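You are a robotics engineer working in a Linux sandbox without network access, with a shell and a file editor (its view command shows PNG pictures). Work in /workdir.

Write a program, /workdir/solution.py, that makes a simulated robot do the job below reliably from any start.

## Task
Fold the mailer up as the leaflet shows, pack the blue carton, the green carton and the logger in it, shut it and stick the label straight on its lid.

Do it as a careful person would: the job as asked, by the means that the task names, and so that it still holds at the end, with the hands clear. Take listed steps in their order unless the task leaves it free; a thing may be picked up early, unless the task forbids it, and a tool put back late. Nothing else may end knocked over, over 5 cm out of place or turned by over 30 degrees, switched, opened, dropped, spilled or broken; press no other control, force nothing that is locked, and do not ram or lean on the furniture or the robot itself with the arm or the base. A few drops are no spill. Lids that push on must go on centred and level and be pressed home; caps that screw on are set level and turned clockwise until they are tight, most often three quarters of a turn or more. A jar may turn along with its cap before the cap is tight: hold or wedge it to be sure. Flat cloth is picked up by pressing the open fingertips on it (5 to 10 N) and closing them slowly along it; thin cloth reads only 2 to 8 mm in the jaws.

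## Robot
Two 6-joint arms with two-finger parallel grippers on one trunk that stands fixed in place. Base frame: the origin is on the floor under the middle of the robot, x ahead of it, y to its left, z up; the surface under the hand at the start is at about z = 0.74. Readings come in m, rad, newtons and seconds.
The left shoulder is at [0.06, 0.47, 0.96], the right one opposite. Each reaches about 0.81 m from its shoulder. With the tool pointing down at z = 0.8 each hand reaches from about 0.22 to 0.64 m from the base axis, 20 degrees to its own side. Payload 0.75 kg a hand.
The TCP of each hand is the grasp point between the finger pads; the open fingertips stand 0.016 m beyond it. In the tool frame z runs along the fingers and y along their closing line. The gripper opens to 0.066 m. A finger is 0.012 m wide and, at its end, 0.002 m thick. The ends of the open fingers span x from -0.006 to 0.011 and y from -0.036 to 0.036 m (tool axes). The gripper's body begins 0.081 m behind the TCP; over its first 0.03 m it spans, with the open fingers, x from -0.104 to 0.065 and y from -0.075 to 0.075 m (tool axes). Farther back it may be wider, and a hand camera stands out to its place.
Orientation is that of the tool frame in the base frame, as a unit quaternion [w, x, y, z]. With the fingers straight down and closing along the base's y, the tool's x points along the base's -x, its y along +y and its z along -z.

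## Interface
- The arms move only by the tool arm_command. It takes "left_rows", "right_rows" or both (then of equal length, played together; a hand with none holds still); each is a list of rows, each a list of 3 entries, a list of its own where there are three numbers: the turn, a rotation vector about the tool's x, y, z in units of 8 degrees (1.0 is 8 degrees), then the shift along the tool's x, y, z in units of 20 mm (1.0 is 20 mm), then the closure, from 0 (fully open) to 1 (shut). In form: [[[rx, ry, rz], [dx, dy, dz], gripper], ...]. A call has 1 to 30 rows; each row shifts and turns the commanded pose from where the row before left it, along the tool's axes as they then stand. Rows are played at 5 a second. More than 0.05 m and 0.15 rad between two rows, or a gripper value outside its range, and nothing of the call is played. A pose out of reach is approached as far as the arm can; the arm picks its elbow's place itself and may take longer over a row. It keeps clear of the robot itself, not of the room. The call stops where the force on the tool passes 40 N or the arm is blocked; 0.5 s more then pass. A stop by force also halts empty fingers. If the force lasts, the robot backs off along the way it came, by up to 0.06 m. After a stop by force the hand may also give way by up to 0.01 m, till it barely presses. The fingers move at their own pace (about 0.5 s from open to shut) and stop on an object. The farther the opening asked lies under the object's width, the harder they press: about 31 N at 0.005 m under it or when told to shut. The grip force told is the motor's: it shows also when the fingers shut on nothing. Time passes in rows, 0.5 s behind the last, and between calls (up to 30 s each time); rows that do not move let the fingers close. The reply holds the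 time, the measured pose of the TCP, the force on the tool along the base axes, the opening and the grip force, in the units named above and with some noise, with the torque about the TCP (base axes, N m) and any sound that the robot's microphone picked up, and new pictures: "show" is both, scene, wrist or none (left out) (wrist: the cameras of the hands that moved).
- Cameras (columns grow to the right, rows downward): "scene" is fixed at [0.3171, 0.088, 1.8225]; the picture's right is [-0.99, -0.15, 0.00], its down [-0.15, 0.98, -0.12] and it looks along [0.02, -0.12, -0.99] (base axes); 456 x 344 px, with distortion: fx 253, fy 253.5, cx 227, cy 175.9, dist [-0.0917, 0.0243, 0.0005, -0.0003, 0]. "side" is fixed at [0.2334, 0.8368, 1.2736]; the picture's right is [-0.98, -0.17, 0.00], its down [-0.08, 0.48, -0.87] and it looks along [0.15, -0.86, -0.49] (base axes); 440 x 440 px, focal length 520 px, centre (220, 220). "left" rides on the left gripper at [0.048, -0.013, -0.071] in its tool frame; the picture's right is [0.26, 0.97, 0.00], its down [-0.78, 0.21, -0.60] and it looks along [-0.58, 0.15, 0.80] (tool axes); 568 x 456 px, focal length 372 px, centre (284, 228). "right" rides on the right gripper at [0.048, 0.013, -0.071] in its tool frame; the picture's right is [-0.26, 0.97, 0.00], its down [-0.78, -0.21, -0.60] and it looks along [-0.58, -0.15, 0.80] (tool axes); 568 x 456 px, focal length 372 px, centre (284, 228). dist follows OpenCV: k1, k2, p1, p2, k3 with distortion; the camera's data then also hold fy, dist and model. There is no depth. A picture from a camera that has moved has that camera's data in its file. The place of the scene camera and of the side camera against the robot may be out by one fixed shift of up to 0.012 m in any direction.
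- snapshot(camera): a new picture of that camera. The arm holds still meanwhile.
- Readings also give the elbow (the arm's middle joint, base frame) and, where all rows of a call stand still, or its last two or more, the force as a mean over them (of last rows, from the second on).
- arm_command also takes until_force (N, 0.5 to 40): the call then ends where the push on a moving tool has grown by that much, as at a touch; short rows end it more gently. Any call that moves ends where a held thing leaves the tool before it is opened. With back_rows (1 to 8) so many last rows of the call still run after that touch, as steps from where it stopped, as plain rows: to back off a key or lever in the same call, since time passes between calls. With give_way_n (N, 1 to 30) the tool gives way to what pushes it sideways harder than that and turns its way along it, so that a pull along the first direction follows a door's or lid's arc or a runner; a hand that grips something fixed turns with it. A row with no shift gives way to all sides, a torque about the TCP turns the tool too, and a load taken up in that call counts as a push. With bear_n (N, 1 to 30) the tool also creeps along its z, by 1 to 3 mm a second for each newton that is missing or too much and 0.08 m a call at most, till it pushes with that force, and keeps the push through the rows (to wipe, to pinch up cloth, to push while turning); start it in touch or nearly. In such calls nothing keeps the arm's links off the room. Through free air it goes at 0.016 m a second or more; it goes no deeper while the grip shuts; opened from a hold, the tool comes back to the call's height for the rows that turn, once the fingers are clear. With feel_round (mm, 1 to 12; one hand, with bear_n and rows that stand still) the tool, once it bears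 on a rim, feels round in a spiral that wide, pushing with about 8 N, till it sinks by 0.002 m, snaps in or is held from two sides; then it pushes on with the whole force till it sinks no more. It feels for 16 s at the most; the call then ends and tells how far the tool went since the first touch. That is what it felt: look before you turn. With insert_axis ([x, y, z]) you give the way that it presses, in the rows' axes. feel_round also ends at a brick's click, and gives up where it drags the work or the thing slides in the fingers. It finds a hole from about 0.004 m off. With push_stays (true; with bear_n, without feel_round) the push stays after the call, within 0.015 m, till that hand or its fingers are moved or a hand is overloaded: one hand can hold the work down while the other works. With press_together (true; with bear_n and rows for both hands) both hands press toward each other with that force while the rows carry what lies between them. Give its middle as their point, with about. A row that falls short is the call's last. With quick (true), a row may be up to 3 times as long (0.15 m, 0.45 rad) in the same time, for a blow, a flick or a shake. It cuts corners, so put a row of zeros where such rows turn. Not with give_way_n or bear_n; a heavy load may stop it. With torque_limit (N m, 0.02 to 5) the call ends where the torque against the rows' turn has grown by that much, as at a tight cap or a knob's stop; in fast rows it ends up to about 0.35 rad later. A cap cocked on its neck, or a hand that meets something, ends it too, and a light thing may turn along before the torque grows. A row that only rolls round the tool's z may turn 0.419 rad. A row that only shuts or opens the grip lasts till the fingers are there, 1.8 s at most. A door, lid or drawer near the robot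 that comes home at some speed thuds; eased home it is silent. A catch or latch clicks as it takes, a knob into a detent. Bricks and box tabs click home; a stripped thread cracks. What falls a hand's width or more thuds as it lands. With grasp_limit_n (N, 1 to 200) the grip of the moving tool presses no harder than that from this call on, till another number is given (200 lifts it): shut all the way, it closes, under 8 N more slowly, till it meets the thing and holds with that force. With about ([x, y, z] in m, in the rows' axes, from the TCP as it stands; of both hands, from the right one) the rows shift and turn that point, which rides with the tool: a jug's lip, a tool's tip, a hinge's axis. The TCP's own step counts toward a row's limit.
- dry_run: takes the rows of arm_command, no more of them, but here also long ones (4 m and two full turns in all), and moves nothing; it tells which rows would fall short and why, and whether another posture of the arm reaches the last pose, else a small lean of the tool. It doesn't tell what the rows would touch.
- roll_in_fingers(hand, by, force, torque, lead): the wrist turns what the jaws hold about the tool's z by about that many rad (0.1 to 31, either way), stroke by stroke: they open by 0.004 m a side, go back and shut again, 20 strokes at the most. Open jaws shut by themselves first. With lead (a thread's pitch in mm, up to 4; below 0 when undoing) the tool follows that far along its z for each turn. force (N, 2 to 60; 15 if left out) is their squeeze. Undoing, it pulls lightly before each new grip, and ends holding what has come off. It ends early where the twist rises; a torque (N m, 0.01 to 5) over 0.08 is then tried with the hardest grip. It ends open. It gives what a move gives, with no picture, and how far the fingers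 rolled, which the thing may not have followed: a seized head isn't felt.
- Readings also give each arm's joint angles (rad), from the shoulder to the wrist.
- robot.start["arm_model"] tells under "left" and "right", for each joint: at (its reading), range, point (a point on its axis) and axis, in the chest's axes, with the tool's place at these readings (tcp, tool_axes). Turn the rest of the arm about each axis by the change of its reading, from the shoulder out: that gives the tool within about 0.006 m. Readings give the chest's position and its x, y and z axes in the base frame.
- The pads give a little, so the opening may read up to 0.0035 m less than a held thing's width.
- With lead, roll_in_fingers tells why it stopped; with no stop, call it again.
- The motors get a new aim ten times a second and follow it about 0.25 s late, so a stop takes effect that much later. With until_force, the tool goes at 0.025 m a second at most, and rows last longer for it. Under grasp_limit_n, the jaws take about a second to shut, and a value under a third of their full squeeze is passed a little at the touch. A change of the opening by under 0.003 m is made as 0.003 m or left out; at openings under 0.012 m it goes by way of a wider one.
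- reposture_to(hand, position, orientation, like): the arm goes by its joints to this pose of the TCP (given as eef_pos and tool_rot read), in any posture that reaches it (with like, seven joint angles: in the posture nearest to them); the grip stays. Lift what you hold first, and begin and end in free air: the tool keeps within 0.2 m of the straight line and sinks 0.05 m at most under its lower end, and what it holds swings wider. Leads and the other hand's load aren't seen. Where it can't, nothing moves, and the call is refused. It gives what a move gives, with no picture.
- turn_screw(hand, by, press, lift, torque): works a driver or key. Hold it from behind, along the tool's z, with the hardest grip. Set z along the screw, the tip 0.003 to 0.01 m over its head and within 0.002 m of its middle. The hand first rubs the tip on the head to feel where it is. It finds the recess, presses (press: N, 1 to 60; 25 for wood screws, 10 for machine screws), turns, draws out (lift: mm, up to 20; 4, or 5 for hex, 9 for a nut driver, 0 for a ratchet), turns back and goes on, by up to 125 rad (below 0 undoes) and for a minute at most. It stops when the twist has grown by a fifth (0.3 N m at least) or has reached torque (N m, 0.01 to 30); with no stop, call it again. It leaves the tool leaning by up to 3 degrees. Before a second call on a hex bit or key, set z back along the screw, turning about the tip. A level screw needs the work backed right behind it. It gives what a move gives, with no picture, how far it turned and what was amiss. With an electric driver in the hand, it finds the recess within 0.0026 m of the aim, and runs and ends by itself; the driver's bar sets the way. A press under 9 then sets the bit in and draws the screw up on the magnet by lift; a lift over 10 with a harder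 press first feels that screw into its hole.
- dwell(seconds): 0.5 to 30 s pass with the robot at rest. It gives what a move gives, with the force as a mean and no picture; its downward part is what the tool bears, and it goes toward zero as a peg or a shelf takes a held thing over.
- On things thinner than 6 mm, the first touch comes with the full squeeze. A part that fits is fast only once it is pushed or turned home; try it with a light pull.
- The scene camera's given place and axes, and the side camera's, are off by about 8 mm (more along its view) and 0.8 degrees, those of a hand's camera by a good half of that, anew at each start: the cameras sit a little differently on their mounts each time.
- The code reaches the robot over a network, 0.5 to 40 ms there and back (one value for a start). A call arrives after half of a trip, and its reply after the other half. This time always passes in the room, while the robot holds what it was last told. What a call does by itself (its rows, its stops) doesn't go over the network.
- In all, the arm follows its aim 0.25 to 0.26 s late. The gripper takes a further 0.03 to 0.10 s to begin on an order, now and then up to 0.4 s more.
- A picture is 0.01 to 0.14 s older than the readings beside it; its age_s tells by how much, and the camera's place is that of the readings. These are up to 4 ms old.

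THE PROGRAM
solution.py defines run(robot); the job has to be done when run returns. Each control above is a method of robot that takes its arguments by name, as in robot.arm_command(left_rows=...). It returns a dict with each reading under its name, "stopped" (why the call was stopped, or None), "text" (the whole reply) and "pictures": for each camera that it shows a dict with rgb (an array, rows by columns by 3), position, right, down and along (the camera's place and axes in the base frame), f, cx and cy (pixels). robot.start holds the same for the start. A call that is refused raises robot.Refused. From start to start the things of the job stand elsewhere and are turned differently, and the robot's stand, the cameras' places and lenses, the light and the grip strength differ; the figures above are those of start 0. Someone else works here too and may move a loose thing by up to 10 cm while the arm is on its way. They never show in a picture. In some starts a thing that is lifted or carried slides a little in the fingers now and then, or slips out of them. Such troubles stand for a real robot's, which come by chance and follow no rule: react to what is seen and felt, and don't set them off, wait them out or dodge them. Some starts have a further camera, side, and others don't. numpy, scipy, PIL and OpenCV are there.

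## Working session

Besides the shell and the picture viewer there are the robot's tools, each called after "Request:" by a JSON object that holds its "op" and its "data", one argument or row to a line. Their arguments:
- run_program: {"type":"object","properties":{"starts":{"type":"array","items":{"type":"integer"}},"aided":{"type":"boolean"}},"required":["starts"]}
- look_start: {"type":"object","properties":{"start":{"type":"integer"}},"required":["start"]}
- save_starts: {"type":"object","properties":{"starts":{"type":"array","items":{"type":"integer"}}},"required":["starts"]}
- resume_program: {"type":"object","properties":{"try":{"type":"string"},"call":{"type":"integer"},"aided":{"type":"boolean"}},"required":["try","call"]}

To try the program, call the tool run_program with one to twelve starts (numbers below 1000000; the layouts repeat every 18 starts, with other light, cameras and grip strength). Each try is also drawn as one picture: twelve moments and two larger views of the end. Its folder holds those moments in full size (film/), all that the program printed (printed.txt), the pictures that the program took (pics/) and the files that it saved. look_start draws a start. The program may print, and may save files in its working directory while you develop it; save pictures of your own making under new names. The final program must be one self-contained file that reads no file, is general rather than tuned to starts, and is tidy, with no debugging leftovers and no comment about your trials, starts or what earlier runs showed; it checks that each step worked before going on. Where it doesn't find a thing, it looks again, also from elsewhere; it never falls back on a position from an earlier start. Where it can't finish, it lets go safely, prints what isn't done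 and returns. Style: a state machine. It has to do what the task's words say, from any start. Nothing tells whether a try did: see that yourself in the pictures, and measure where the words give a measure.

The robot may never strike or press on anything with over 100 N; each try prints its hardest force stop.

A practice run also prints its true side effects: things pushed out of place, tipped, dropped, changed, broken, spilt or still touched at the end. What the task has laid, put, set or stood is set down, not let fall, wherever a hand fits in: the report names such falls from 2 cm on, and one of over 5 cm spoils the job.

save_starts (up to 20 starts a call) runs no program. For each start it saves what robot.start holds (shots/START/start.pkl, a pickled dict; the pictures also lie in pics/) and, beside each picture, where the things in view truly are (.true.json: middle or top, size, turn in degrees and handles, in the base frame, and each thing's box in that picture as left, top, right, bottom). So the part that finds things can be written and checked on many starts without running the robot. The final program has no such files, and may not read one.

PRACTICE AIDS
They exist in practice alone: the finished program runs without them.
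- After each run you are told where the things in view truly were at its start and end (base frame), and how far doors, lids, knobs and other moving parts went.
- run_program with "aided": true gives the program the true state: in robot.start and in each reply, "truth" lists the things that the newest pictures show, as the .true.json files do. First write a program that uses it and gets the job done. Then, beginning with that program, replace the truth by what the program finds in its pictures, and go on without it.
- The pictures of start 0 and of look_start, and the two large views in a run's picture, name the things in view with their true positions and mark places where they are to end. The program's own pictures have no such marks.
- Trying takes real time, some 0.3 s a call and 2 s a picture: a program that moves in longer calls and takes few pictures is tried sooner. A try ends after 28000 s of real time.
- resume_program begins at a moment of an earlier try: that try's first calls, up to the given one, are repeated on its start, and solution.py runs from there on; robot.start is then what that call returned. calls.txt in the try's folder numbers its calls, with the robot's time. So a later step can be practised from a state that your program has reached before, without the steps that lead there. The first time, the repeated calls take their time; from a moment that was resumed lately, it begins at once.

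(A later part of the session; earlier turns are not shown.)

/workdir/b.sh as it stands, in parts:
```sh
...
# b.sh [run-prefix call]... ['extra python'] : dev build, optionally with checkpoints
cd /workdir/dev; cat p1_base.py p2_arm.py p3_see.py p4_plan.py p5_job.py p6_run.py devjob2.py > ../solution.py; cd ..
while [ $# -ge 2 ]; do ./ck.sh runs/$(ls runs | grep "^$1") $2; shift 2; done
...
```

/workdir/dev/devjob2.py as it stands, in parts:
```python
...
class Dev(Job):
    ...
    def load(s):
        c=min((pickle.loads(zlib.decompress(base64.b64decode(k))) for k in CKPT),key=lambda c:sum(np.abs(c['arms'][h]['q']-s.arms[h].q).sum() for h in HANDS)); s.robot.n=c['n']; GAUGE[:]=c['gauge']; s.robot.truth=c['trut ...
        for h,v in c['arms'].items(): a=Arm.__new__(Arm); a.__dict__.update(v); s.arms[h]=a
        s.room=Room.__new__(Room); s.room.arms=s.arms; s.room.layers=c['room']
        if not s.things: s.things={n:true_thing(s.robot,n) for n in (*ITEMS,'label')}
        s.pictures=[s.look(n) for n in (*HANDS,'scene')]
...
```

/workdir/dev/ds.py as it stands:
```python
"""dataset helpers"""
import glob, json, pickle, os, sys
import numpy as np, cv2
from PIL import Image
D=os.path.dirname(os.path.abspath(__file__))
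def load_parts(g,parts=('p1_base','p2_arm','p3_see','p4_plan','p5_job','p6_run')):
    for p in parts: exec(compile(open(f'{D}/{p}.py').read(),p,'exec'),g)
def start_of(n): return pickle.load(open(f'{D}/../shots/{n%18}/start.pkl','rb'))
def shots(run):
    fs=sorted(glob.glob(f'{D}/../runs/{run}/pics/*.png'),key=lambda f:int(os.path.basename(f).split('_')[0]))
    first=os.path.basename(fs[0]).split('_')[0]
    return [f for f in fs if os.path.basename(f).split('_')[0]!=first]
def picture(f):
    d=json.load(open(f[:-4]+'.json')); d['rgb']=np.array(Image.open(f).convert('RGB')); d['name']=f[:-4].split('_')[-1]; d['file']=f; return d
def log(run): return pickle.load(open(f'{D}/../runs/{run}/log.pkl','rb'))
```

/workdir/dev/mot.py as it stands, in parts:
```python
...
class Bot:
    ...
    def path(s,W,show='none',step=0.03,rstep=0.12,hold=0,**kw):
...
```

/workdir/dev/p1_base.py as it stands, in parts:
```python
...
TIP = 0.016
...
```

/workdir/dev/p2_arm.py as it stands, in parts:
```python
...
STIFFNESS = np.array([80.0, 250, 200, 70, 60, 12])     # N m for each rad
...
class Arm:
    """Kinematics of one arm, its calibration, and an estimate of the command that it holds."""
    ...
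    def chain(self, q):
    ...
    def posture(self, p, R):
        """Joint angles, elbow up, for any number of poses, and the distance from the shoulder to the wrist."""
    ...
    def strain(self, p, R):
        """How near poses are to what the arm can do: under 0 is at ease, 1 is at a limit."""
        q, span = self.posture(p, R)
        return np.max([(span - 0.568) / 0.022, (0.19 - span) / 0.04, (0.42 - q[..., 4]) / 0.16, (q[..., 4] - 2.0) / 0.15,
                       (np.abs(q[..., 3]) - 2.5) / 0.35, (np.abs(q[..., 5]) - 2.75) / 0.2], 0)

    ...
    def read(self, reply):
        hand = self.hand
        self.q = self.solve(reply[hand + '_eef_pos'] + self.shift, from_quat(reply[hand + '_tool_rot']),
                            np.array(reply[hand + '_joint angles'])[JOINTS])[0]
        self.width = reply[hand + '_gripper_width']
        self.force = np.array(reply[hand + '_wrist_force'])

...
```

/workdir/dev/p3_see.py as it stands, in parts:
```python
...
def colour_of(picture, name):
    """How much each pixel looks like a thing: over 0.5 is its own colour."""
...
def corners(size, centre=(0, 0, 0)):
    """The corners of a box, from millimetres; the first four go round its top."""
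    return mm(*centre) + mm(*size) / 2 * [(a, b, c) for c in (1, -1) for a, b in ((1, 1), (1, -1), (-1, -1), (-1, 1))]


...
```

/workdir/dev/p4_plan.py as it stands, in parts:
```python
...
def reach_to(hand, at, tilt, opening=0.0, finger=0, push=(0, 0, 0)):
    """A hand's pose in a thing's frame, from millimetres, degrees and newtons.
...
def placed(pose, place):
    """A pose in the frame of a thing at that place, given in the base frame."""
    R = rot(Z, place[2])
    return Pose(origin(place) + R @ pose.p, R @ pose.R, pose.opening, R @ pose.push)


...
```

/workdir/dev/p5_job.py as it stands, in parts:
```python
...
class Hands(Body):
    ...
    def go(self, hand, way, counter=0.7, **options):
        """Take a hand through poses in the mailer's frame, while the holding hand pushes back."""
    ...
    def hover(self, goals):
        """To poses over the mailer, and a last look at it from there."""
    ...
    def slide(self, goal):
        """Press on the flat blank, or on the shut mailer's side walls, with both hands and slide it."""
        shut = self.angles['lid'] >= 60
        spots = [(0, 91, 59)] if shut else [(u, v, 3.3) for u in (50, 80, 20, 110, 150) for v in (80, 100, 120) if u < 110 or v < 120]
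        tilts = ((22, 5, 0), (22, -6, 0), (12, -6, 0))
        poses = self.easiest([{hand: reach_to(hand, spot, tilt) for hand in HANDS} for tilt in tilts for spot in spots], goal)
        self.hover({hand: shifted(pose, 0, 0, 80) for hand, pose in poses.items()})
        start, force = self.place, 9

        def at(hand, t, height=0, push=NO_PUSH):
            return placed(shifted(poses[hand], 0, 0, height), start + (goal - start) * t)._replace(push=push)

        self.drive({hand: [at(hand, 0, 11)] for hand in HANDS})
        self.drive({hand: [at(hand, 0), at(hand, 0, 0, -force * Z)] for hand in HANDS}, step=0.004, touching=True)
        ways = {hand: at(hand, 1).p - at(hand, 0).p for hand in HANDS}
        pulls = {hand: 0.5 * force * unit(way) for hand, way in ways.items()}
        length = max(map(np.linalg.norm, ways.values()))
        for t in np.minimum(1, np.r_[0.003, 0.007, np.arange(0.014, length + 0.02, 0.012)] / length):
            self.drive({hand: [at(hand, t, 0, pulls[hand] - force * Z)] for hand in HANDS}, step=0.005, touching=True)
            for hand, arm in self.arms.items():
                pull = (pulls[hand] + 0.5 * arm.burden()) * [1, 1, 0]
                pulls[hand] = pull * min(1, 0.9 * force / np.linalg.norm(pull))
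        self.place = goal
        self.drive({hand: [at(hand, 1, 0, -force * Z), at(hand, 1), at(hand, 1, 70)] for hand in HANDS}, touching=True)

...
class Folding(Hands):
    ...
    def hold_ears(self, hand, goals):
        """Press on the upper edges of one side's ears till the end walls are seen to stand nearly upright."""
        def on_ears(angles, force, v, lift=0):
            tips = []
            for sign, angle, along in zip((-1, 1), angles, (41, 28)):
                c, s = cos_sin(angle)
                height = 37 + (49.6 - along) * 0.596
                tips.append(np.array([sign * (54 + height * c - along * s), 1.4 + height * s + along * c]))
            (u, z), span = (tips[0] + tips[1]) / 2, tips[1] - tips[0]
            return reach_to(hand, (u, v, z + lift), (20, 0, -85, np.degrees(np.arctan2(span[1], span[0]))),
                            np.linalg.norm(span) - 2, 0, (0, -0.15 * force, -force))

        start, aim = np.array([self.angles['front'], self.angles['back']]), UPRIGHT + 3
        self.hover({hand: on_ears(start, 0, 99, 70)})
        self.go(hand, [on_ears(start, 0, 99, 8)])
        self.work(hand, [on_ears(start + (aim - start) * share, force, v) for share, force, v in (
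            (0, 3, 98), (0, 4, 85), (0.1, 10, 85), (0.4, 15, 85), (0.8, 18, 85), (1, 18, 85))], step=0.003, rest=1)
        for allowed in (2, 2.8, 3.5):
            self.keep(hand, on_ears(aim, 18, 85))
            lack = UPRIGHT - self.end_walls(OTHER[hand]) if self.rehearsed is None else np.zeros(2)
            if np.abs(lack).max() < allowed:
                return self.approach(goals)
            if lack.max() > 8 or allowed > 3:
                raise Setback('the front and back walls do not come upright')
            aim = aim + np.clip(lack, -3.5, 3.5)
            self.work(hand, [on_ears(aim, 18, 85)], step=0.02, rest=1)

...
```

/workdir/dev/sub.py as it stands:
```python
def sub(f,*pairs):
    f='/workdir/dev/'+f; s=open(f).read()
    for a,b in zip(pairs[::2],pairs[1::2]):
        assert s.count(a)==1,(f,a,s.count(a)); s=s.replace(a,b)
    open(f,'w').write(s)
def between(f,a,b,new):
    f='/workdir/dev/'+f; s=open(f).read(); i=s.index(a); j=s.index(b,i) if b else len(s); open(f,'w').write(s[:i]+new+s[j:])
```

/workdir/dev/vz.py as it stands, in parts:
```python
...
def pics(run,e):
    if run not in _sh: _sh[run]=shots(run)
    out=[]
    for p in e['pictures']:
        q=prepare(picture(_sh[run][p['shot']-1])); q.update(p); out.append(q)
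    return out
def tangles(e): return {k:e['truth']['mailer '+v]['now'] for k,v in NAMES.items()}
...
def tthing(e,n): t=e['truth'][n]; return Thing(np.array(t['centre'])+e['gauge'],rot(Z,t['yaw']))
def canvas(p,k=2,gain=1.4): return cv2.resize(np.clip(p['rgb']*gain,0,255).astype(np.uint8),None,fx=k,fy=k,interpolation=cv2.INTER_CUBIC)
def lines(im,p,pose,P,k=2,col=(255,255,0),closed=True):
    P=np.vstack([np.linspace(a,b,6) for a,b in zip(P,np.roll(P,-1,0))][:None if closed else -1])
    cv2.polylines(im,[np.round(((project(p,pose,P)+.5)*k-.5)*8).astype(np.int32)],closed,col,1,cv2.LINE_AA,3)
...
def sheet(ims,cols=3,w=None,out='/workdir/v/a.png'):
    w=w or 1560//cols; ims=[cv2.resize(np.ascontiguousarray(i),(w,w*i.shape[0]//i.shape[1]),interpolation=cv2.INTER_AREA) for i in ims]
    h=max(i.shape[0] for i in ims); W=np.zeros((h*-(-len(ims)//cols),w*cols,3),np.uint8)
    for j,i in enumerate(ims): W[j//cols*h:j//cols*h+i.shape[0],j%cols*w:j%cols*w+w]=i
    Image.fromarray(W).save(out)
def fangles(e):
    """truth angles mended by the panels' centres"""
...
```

View /workdir/v/a.png

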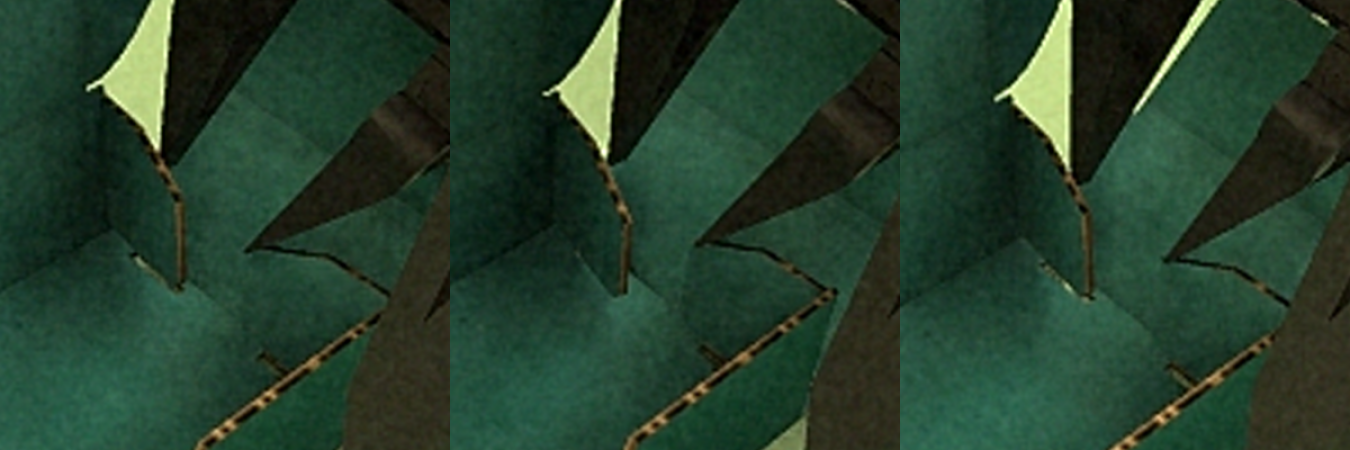

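```bash
cd /workdir; cat > /tmp/a.py <<'E'
exec(open('/workdir/dev/vz.py').read())
import glob,os,pickle
for d in sorted(glob.glob('/workdir/runs/09[69]_*')):
    run=os.path.basename(d); L=log(run)
    k=[i for i,x in enumerate(L) if x['kind']=='walls'][0]; e=L[k]; b=[x for x in L[:k] if x['kind']=='inspect'][-1]; f=fangles(b)
    print(run[-2:],'seen',[round(e['angles'][k]) for k in ('front','back','right front ear','right back ear')],'true',[round(f[k]) for k in ('front','back','right front ear','right back ear')],'->',[round(tangles(e)[k]) for k in ('right front ear','right back ear')])
c=pickle.load(open(f'/workdir/runs/099_start89/ck_71.pkl','rb')); arms={}
for h,v in c['arms'].items(): a=Arm.__new__(Arm); a.__dict__.update(v); arms[h]=a
for spot in ((50,80,3.3),(50,120,3.3),(110,100,3.3)):
  for tilt in ((22,5,0),(22,-6,0),(12,-6,0),(12,-16,0),(0,-20,0),(22,-20,0)):
    out=[]
    for h,a in arms.items():
        p=placed(reach_to(h,spot,tilt),(0.34,0.048,0)); q=a.posture(p.p,p.R)[0]; P,R,pts,ax=a.chain(q); J=np.cross(ax,P+TIP*R[:,2]-pts).T; C=J/STIFFNESS@J.T
        out.append('%s x %.2f y %.2f Czz %.1f strain %.1f'%(h[0],C[2,0]/C[2,2],C[2,1]/C[2,2],1000*C[2,2],a.strain(p.p,p.R)))
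    print(spot,tilt,*out)
E
python3 /tmp/a.py
```

```text
66 seen [74, 68, 82, 80] true [73, 69, 81, 80] -> [96, 102]
67 seen [78, 69, 81, 79] true [77, 70, 80, 79] -> [96, 102]
68 seen [72, 69, 81, 78] true [72, 69, 80, 78] -> [96, 95]
69 seen [74, 68, 80, 77] true [74, 69, 79, 78] -> [96, 96]
70 seen [77, 68, 81, 78] true [76, 69, 80, 78] -> [103, 108]
71 seen [79, 68, 80, 78] true [79, 70, 79, 78] -> [93, 101]
73 seen [76, 70, 81, 79] true [75, 71, 81, 79] -> [97, 97]
75 seen [77, 68, 81, 78] true [76, 69, 79, 78] -> [98, 104]
77 seen [76, 67, 81, 78] true [76, 68, 80, 78] -> [94, 96]
80 seen [79, 68, 80, 78] true [78, 69, 79, 78] -> [94, 108]
82 seen [72, 68, 79, 79] true [71, 69, 78, 79] -> [95, 100]
83 seen [78, 67, 81, 78] true [77, 69, 80, 78] -> [97, 98]
84 seen [77, 67, 80, 78] true [76, 68, 79, 78] -> [93, 98]
85 seen [78, 68, 80, 80] true [77, 69, 80, 80] -> [97, 115]
86 seen [75, 68, 82, 78] true [75, 69, 81, 78] -> [96, 94]
87 seen [78, 68, 82, 80] true [78, 69, 81, 80] -> [95, 103]
88 seen [80, 68, 81, 78] true [79, 69, 80, 78] -> [97, 106]
89 seen [80, 70, 82, 78] true [79, 71, 81, 78] -> [88, 107]
90 seen [73, 68, 80, 78] true [72, 69, 79, 78] -> [92, 90]
91 seen [78, 70, 81, 79] true [78, 71, 81, 79] -> [96, 101]
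92 seen [76, 67, 80, 78] true [75, 68, 80, 78] -> [96, 102]
93 seen [76, 69, 80, 77] true [75, 70, 79, 77] -> [96, 100]
94 seen [79, 66, 82, 78] true [78, 68, 81, 79] -> [94, 98]
95 seen [76, 68, 82, 78] true [76, 69, 81, 78] -> [91, 93]
(50, 80, 3.3) (22, 5, 0) l x 0.68 y -0.52 Czz 1.3 strain -0.2 r x 0.51 y 0.56 Czz 1.7 strain -0.6
(50, 80, 3.3) (22, -6, 0) l x 0.57 y -0.51 Czz 1.2 strain -1.9 r x 0.44 y 0.53 Czz 1.6 strain -2.2
(50, 80, 3.3) (12, -6, 0) l x 0.55 y -0.53 Czz 1.2 strain -2.5 r x 0.39 y 0.53 Czz 1.6 strain -2.1
(50, 80, 3.3) (12, -16, 0) l x 0.41 y -0.47 Czz 1.2 strain -3.4 r x 0.30 y 0.48 Czz 1.6 strain -0.9
(50, 80, 3.3) (0, -20, 0) l x 0.30 y -0.39 Czz 1.2 strain -1.6 r x 0.21 y 0.38 Czz 1.5 strain 1.0
(50, 80, 3.3) (22, -20, 0) l x 0.38 y -0.46 Czz 1.2 strain -3.6 r x 0.30 y 0.47 Czz 1.6 strain -1.4
(50, 120, 3.3) (22, 5, 0) l x 0.74 y -0.50 Czz 1.1 strain -0.1 r x 0.58 y 0.56 Czz 1.5 strain -0.2
(50, 120, 3.3) (22, -6, 0) l x 0.62 y -0.49 Czz 1.1 strain -1.8 r x 0.50 y 0.53 Czz 1.4 strain -1.9
(50, 120, 3.3) (12, -6, 0) l x 0.62 y -0.52 Czz 1.1 strain -2.3 r x 0.46 y 0.55 Czz 1.4 strain -2.8
(50, 120, 3.3) (12, -16, 0) l x 0.46 y -0.46 Czz 1.1 strain -3.8 r x 0.35 y 0.49 Czz 1.4 strain -2.1
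(50, 120, 3.3) (0, -20, 0) l x 0.34 y -0.38 Czz 1.1 strain -2.7 r x 0.25 y 0.40 Czz 1.4 strain -0.3
(50, 120, 3.3) (22, -20, 0) l x 0.40 y -0.45 Czz 1.1 strain -3.9 r x 0.34 y 0.48 Czz 1.4 strain -2.6
(110, 100, 3.3) (22, 5, 0) l x 0.66 y -0.42 Czz 1.4 strain -0.9 r x 0.52 y 0.47 Czz 1.8 strain -1.2
(110, 100, 3.3) (22, -6, 0) l x 0.54 y -0.42 Czz 1.4 strain -2.7 r x 0.44 y 0.45 Czz 1.7 strain -1.8
(110, 100, 3.3) (12, -6, 0) l x 0.53 y -0.43 Czz 1.4 strain -3.1 r x 0.40 y 0.45 Czz 1.7 strain -0.8
(110, 100, 3.3) (12, -16, 0) l x 0.40 y -0.39 Czz 1.4 strain -1.6 r x 0.30 y 0.40 Czz 1.7 strain 0.5
(110, 100, 3.3) (0, -20, 0) l x 0.30 y -0.31 Czz 1.3 strain 0.0 r x 0.20 y 0.30 Czz 1.6 strain 2.3
(110, 100, 3.3) (22, -20, 0) l x 0.37 y -0.39 Czz 1.4 strain -1.7 r x 0.29 y 0.41 Czz 1.7 strain 0.2
```

```bash
cd /workdir/dev; python3 - <<'E'
exec(open('sub.py').read())
sub('p5_job.py','''        tilts = ((22, 5, 0), (22, -6, 0), (12, -6, 0))
''','''        tilts = [(22, 5, 0), (22, -6, 0), (12, -6, 0)]
        if goal[0] > self.place[0] + 0.01:     # a finger that is pushed tip first digs in
            tilts = [(18, -18, 0), (20, -12, 0)] + tilts[::-1]
''','''        self.hover({hand: on_ears(start, 0, 99, 70)})
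        self.go(hand, [on_ears(start, 0, 99, 8)])
''','''        first = (98, 95, 96.5)[self.attempt % 3]
        self.hover({hand: on_ears(start, 0, first + 1, 70)})
        self.go(hand, [on_ears(start, 0, first + 1, 8)])
''','(0, 3, 98), (0, 4, 85)','(0, 3, first), (0, 4, 85)')
E
cd ..; sed -n '/[0-9] stick the label/,/smooth the/p' runs/099_start85/out.txt | cut -c1-130; for r in 099_start88 096_start70; do sed -n '/[0-9] fold the left back/,/fold the left front/p' runs/$r/out.txt | cut -c1-130; done; sed -n '/[0-9] fold the left back/,/fold the left front/p' runs/099_start90/out.txt | cut -c1-130; grep -h -A3 "[0-9] fold the left back" runs/09[69]*/out.txt | grep -o "Lbe=[0-9]*([0-9]*)" | tr '\n' ' '; cat > /tmp/a.py <<'E'
exec(open('/workdir/dev/vz.py').read())
run='099_start85'
S=[e for e in log(run) if e['kind']=='spot' and e['n']>500]
ims=[]
for e in S[:3]:
    p=pics(run,e)[0]; print(e['n'],e['ok']); im=canvas(p,1,1)
    t=tthing(e,'label'); lines(im,p,p['pose'],corners((60,90,0))[:4]@t.R.T+t.p,1,(255,0,0)); ims.append(im[::-1,::-1])
    if not e['ok']: ims.append(np.repeat((np.clip(colour_of(p,'label'),0,1)*255).astype(np.uint8)[...,None],3,2)[::-1,::-1])
sheet(ims,3,500)
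E
python3 /tmp/a.py
```

```text
559 stick the label on
  NOT SEEN label
  spot label [0.5 0.3 1.1] 0.2 
  spot label [0.1 0.5 1.4] 0.6 
  spot label [0.  0.8 1.2] 0.5 
  held label [ 1.8 -2.4  0.5] [-0.5 -0.4 -1.2] err [0.8 0.3 1.3]
  held label [-0.4 -0.2  0.1] [0.4 0.5 0.6] err [ 1.3 -0.3  0.9]
  [590]  | [400.4  72.5  20.1] [-0.4  1.1  0.1] 
  label seen at [  3.5 -20.9  56.3] true [  1.9 -22.1  56. ] -0 [0.794, 0.798]
590 smooth the label
221 fold the left back ear in
  [236] lid=-1(1) Lbe=44(43) | [325.5 -80.6  -2.4] [ 0.1  0.5 -0.4] 
  [251] back=71(70) Lbe=81(80) Li=15(11) Ri=17(14) | [326.1 -79.9  -2.3] [-0.3  0.3 -0.3] 
251 fold the left front ear in
221 fold the left back ear in
  [236] Lbe=39(37) Lw=-12(-13) | [334.7 -85.6   0.3] [-0.8  0.5 -0.7] 
  [251] back=70(70) tuck=14(10) Lbe=79(78) Li=12(12) | [335.4 -86.    0.4] [-0.  -0.9 -0.6] 
251 fold the left front ear in
198 fold the left back ear in
  drag [380. -20. -10.]
  DOUBT
  [205] back=75(76) Li=10(11) | [319.9 -26.5   1.3] [-0.5  0.3  0.3] 
  [215]  | [372.2 -18.   -9.9] [-0.3  0.8  0.1] 
  [230] back=70(71) Lbe=80(79) | [372.3 -18.   -9.8] [-0.2 -0.2  0.2] 
230 fold the left front ear in
Lbe=79(78) Lbe=78(77) Lbe=80(79) Lbe=79(78) Lbe=39(37) Lbe=79(78) Lbe=80(79) Lbe=79(78) Lbe=77(76) Lbe=79(78) Lbe=81(80) Lbe=81(80) Lbe=80(79) Lbe=78(78) Lbe=77(76) Lbe=78(77) Lbe=78(77) Lbe=44(43) Lbe=81(80) Lbe=79(78) Lbe=81(80) Lbe=79(78) Lbe=79(78) Lbe=78(78) Lbe=79(78) 561 False
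563 True
565 True
```

View /workdir/v/a.png

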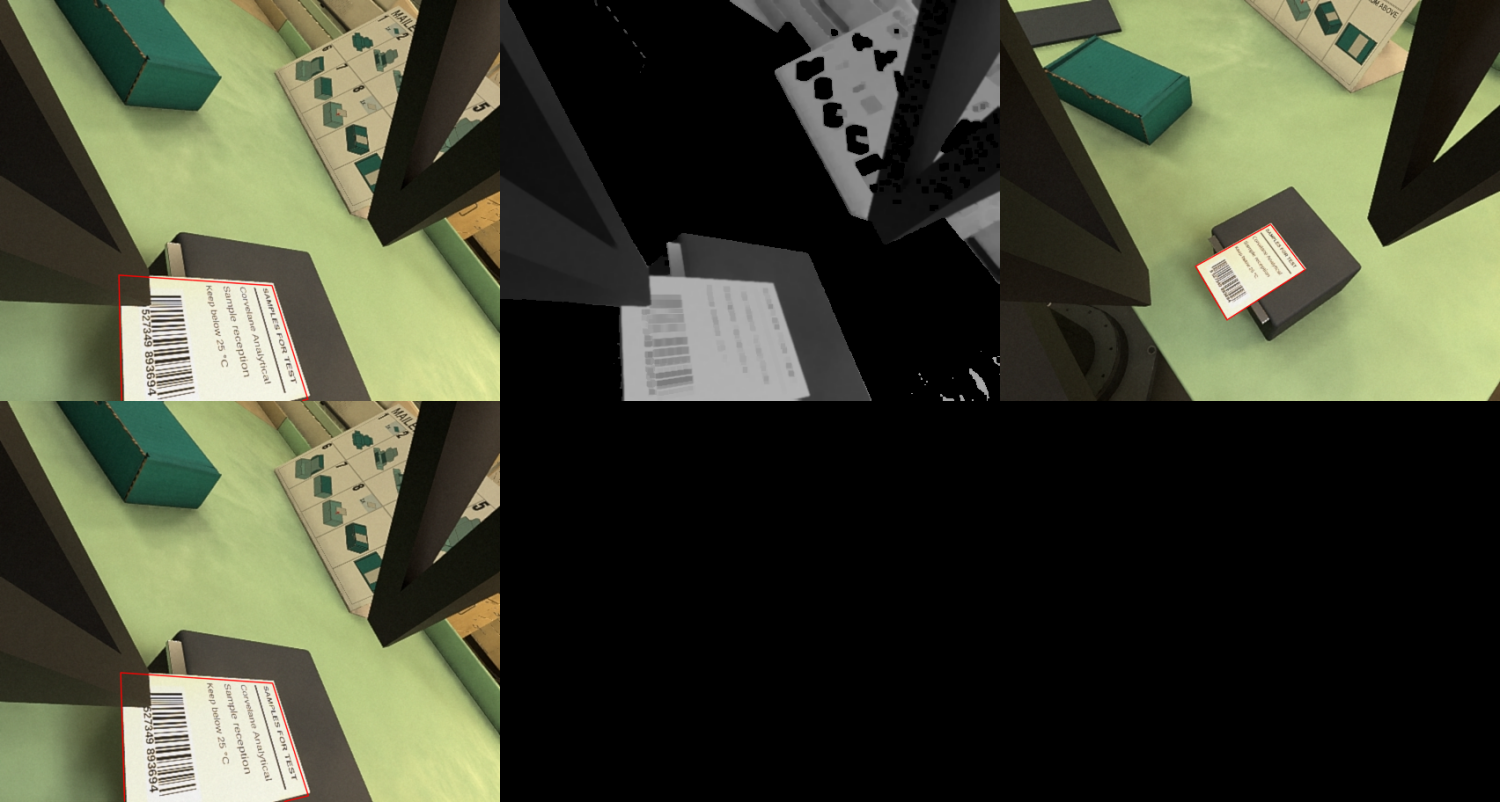

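```bash
cd /workdir; ls; cat b.sh; wc -l dev/p[1-7]_*.py
```

```text
__pycache__
b.sh
ck.sh
dev
mk.sh
mkx.sh
pics
runs
shots
solution.py
start0
v
#!/bin/sh
# b.sh [run-prefix call]... ['extra python'] : dev build, optionally with checkpoints
cd /workdir/dev; cat p1_base.py p2_arm.py p3_see.py p4_plan.py p5_job.py p6_run.py devjob2.py > ../solution.py; cd ..
while [ $# -ge 2 ]; do ./ck.sh runs/$(ls runs | grep "^$1") $2; shift 2; done
[ -n "$1" ] && printf '%s\n' "$1" >> solution.py
python3 -m py_compile solution.py
   177 dev/p1_base.py
   124 dev/p1_old.py
   141 dev/p1_v2.py
   259 dev/p2_arm.py
   189 dev/p2_old.py
   256 dev/p3_old.py
   448 dev/p3_see.py
   272 dev/p3_v1.py
   275 dev/p3_v2.py
   111 dev/p4_plan.py
   106 dev/p4_v2.py
   102 dev/p4_v3.py
   514 dev/p5_job.py
   453 dev/p5_v1.py
   458 dev/p5_v2.py
   472 dev/p5_v3.py
   486 dev/p5_v4.py
   506 dev/p5_v5.py
   511 dev/p5_v6.py
   434 dev/p6_run.py
   245 dev/p6_v1.py
   271 dev/p6_v2.py
   267 dev/p6_v3.py
   404 dev/p6_v4.py
   435 dev/p6_v5.py
   434 dev/p6_v6.py
     5 dev/p7_main.py
  8355 total
```

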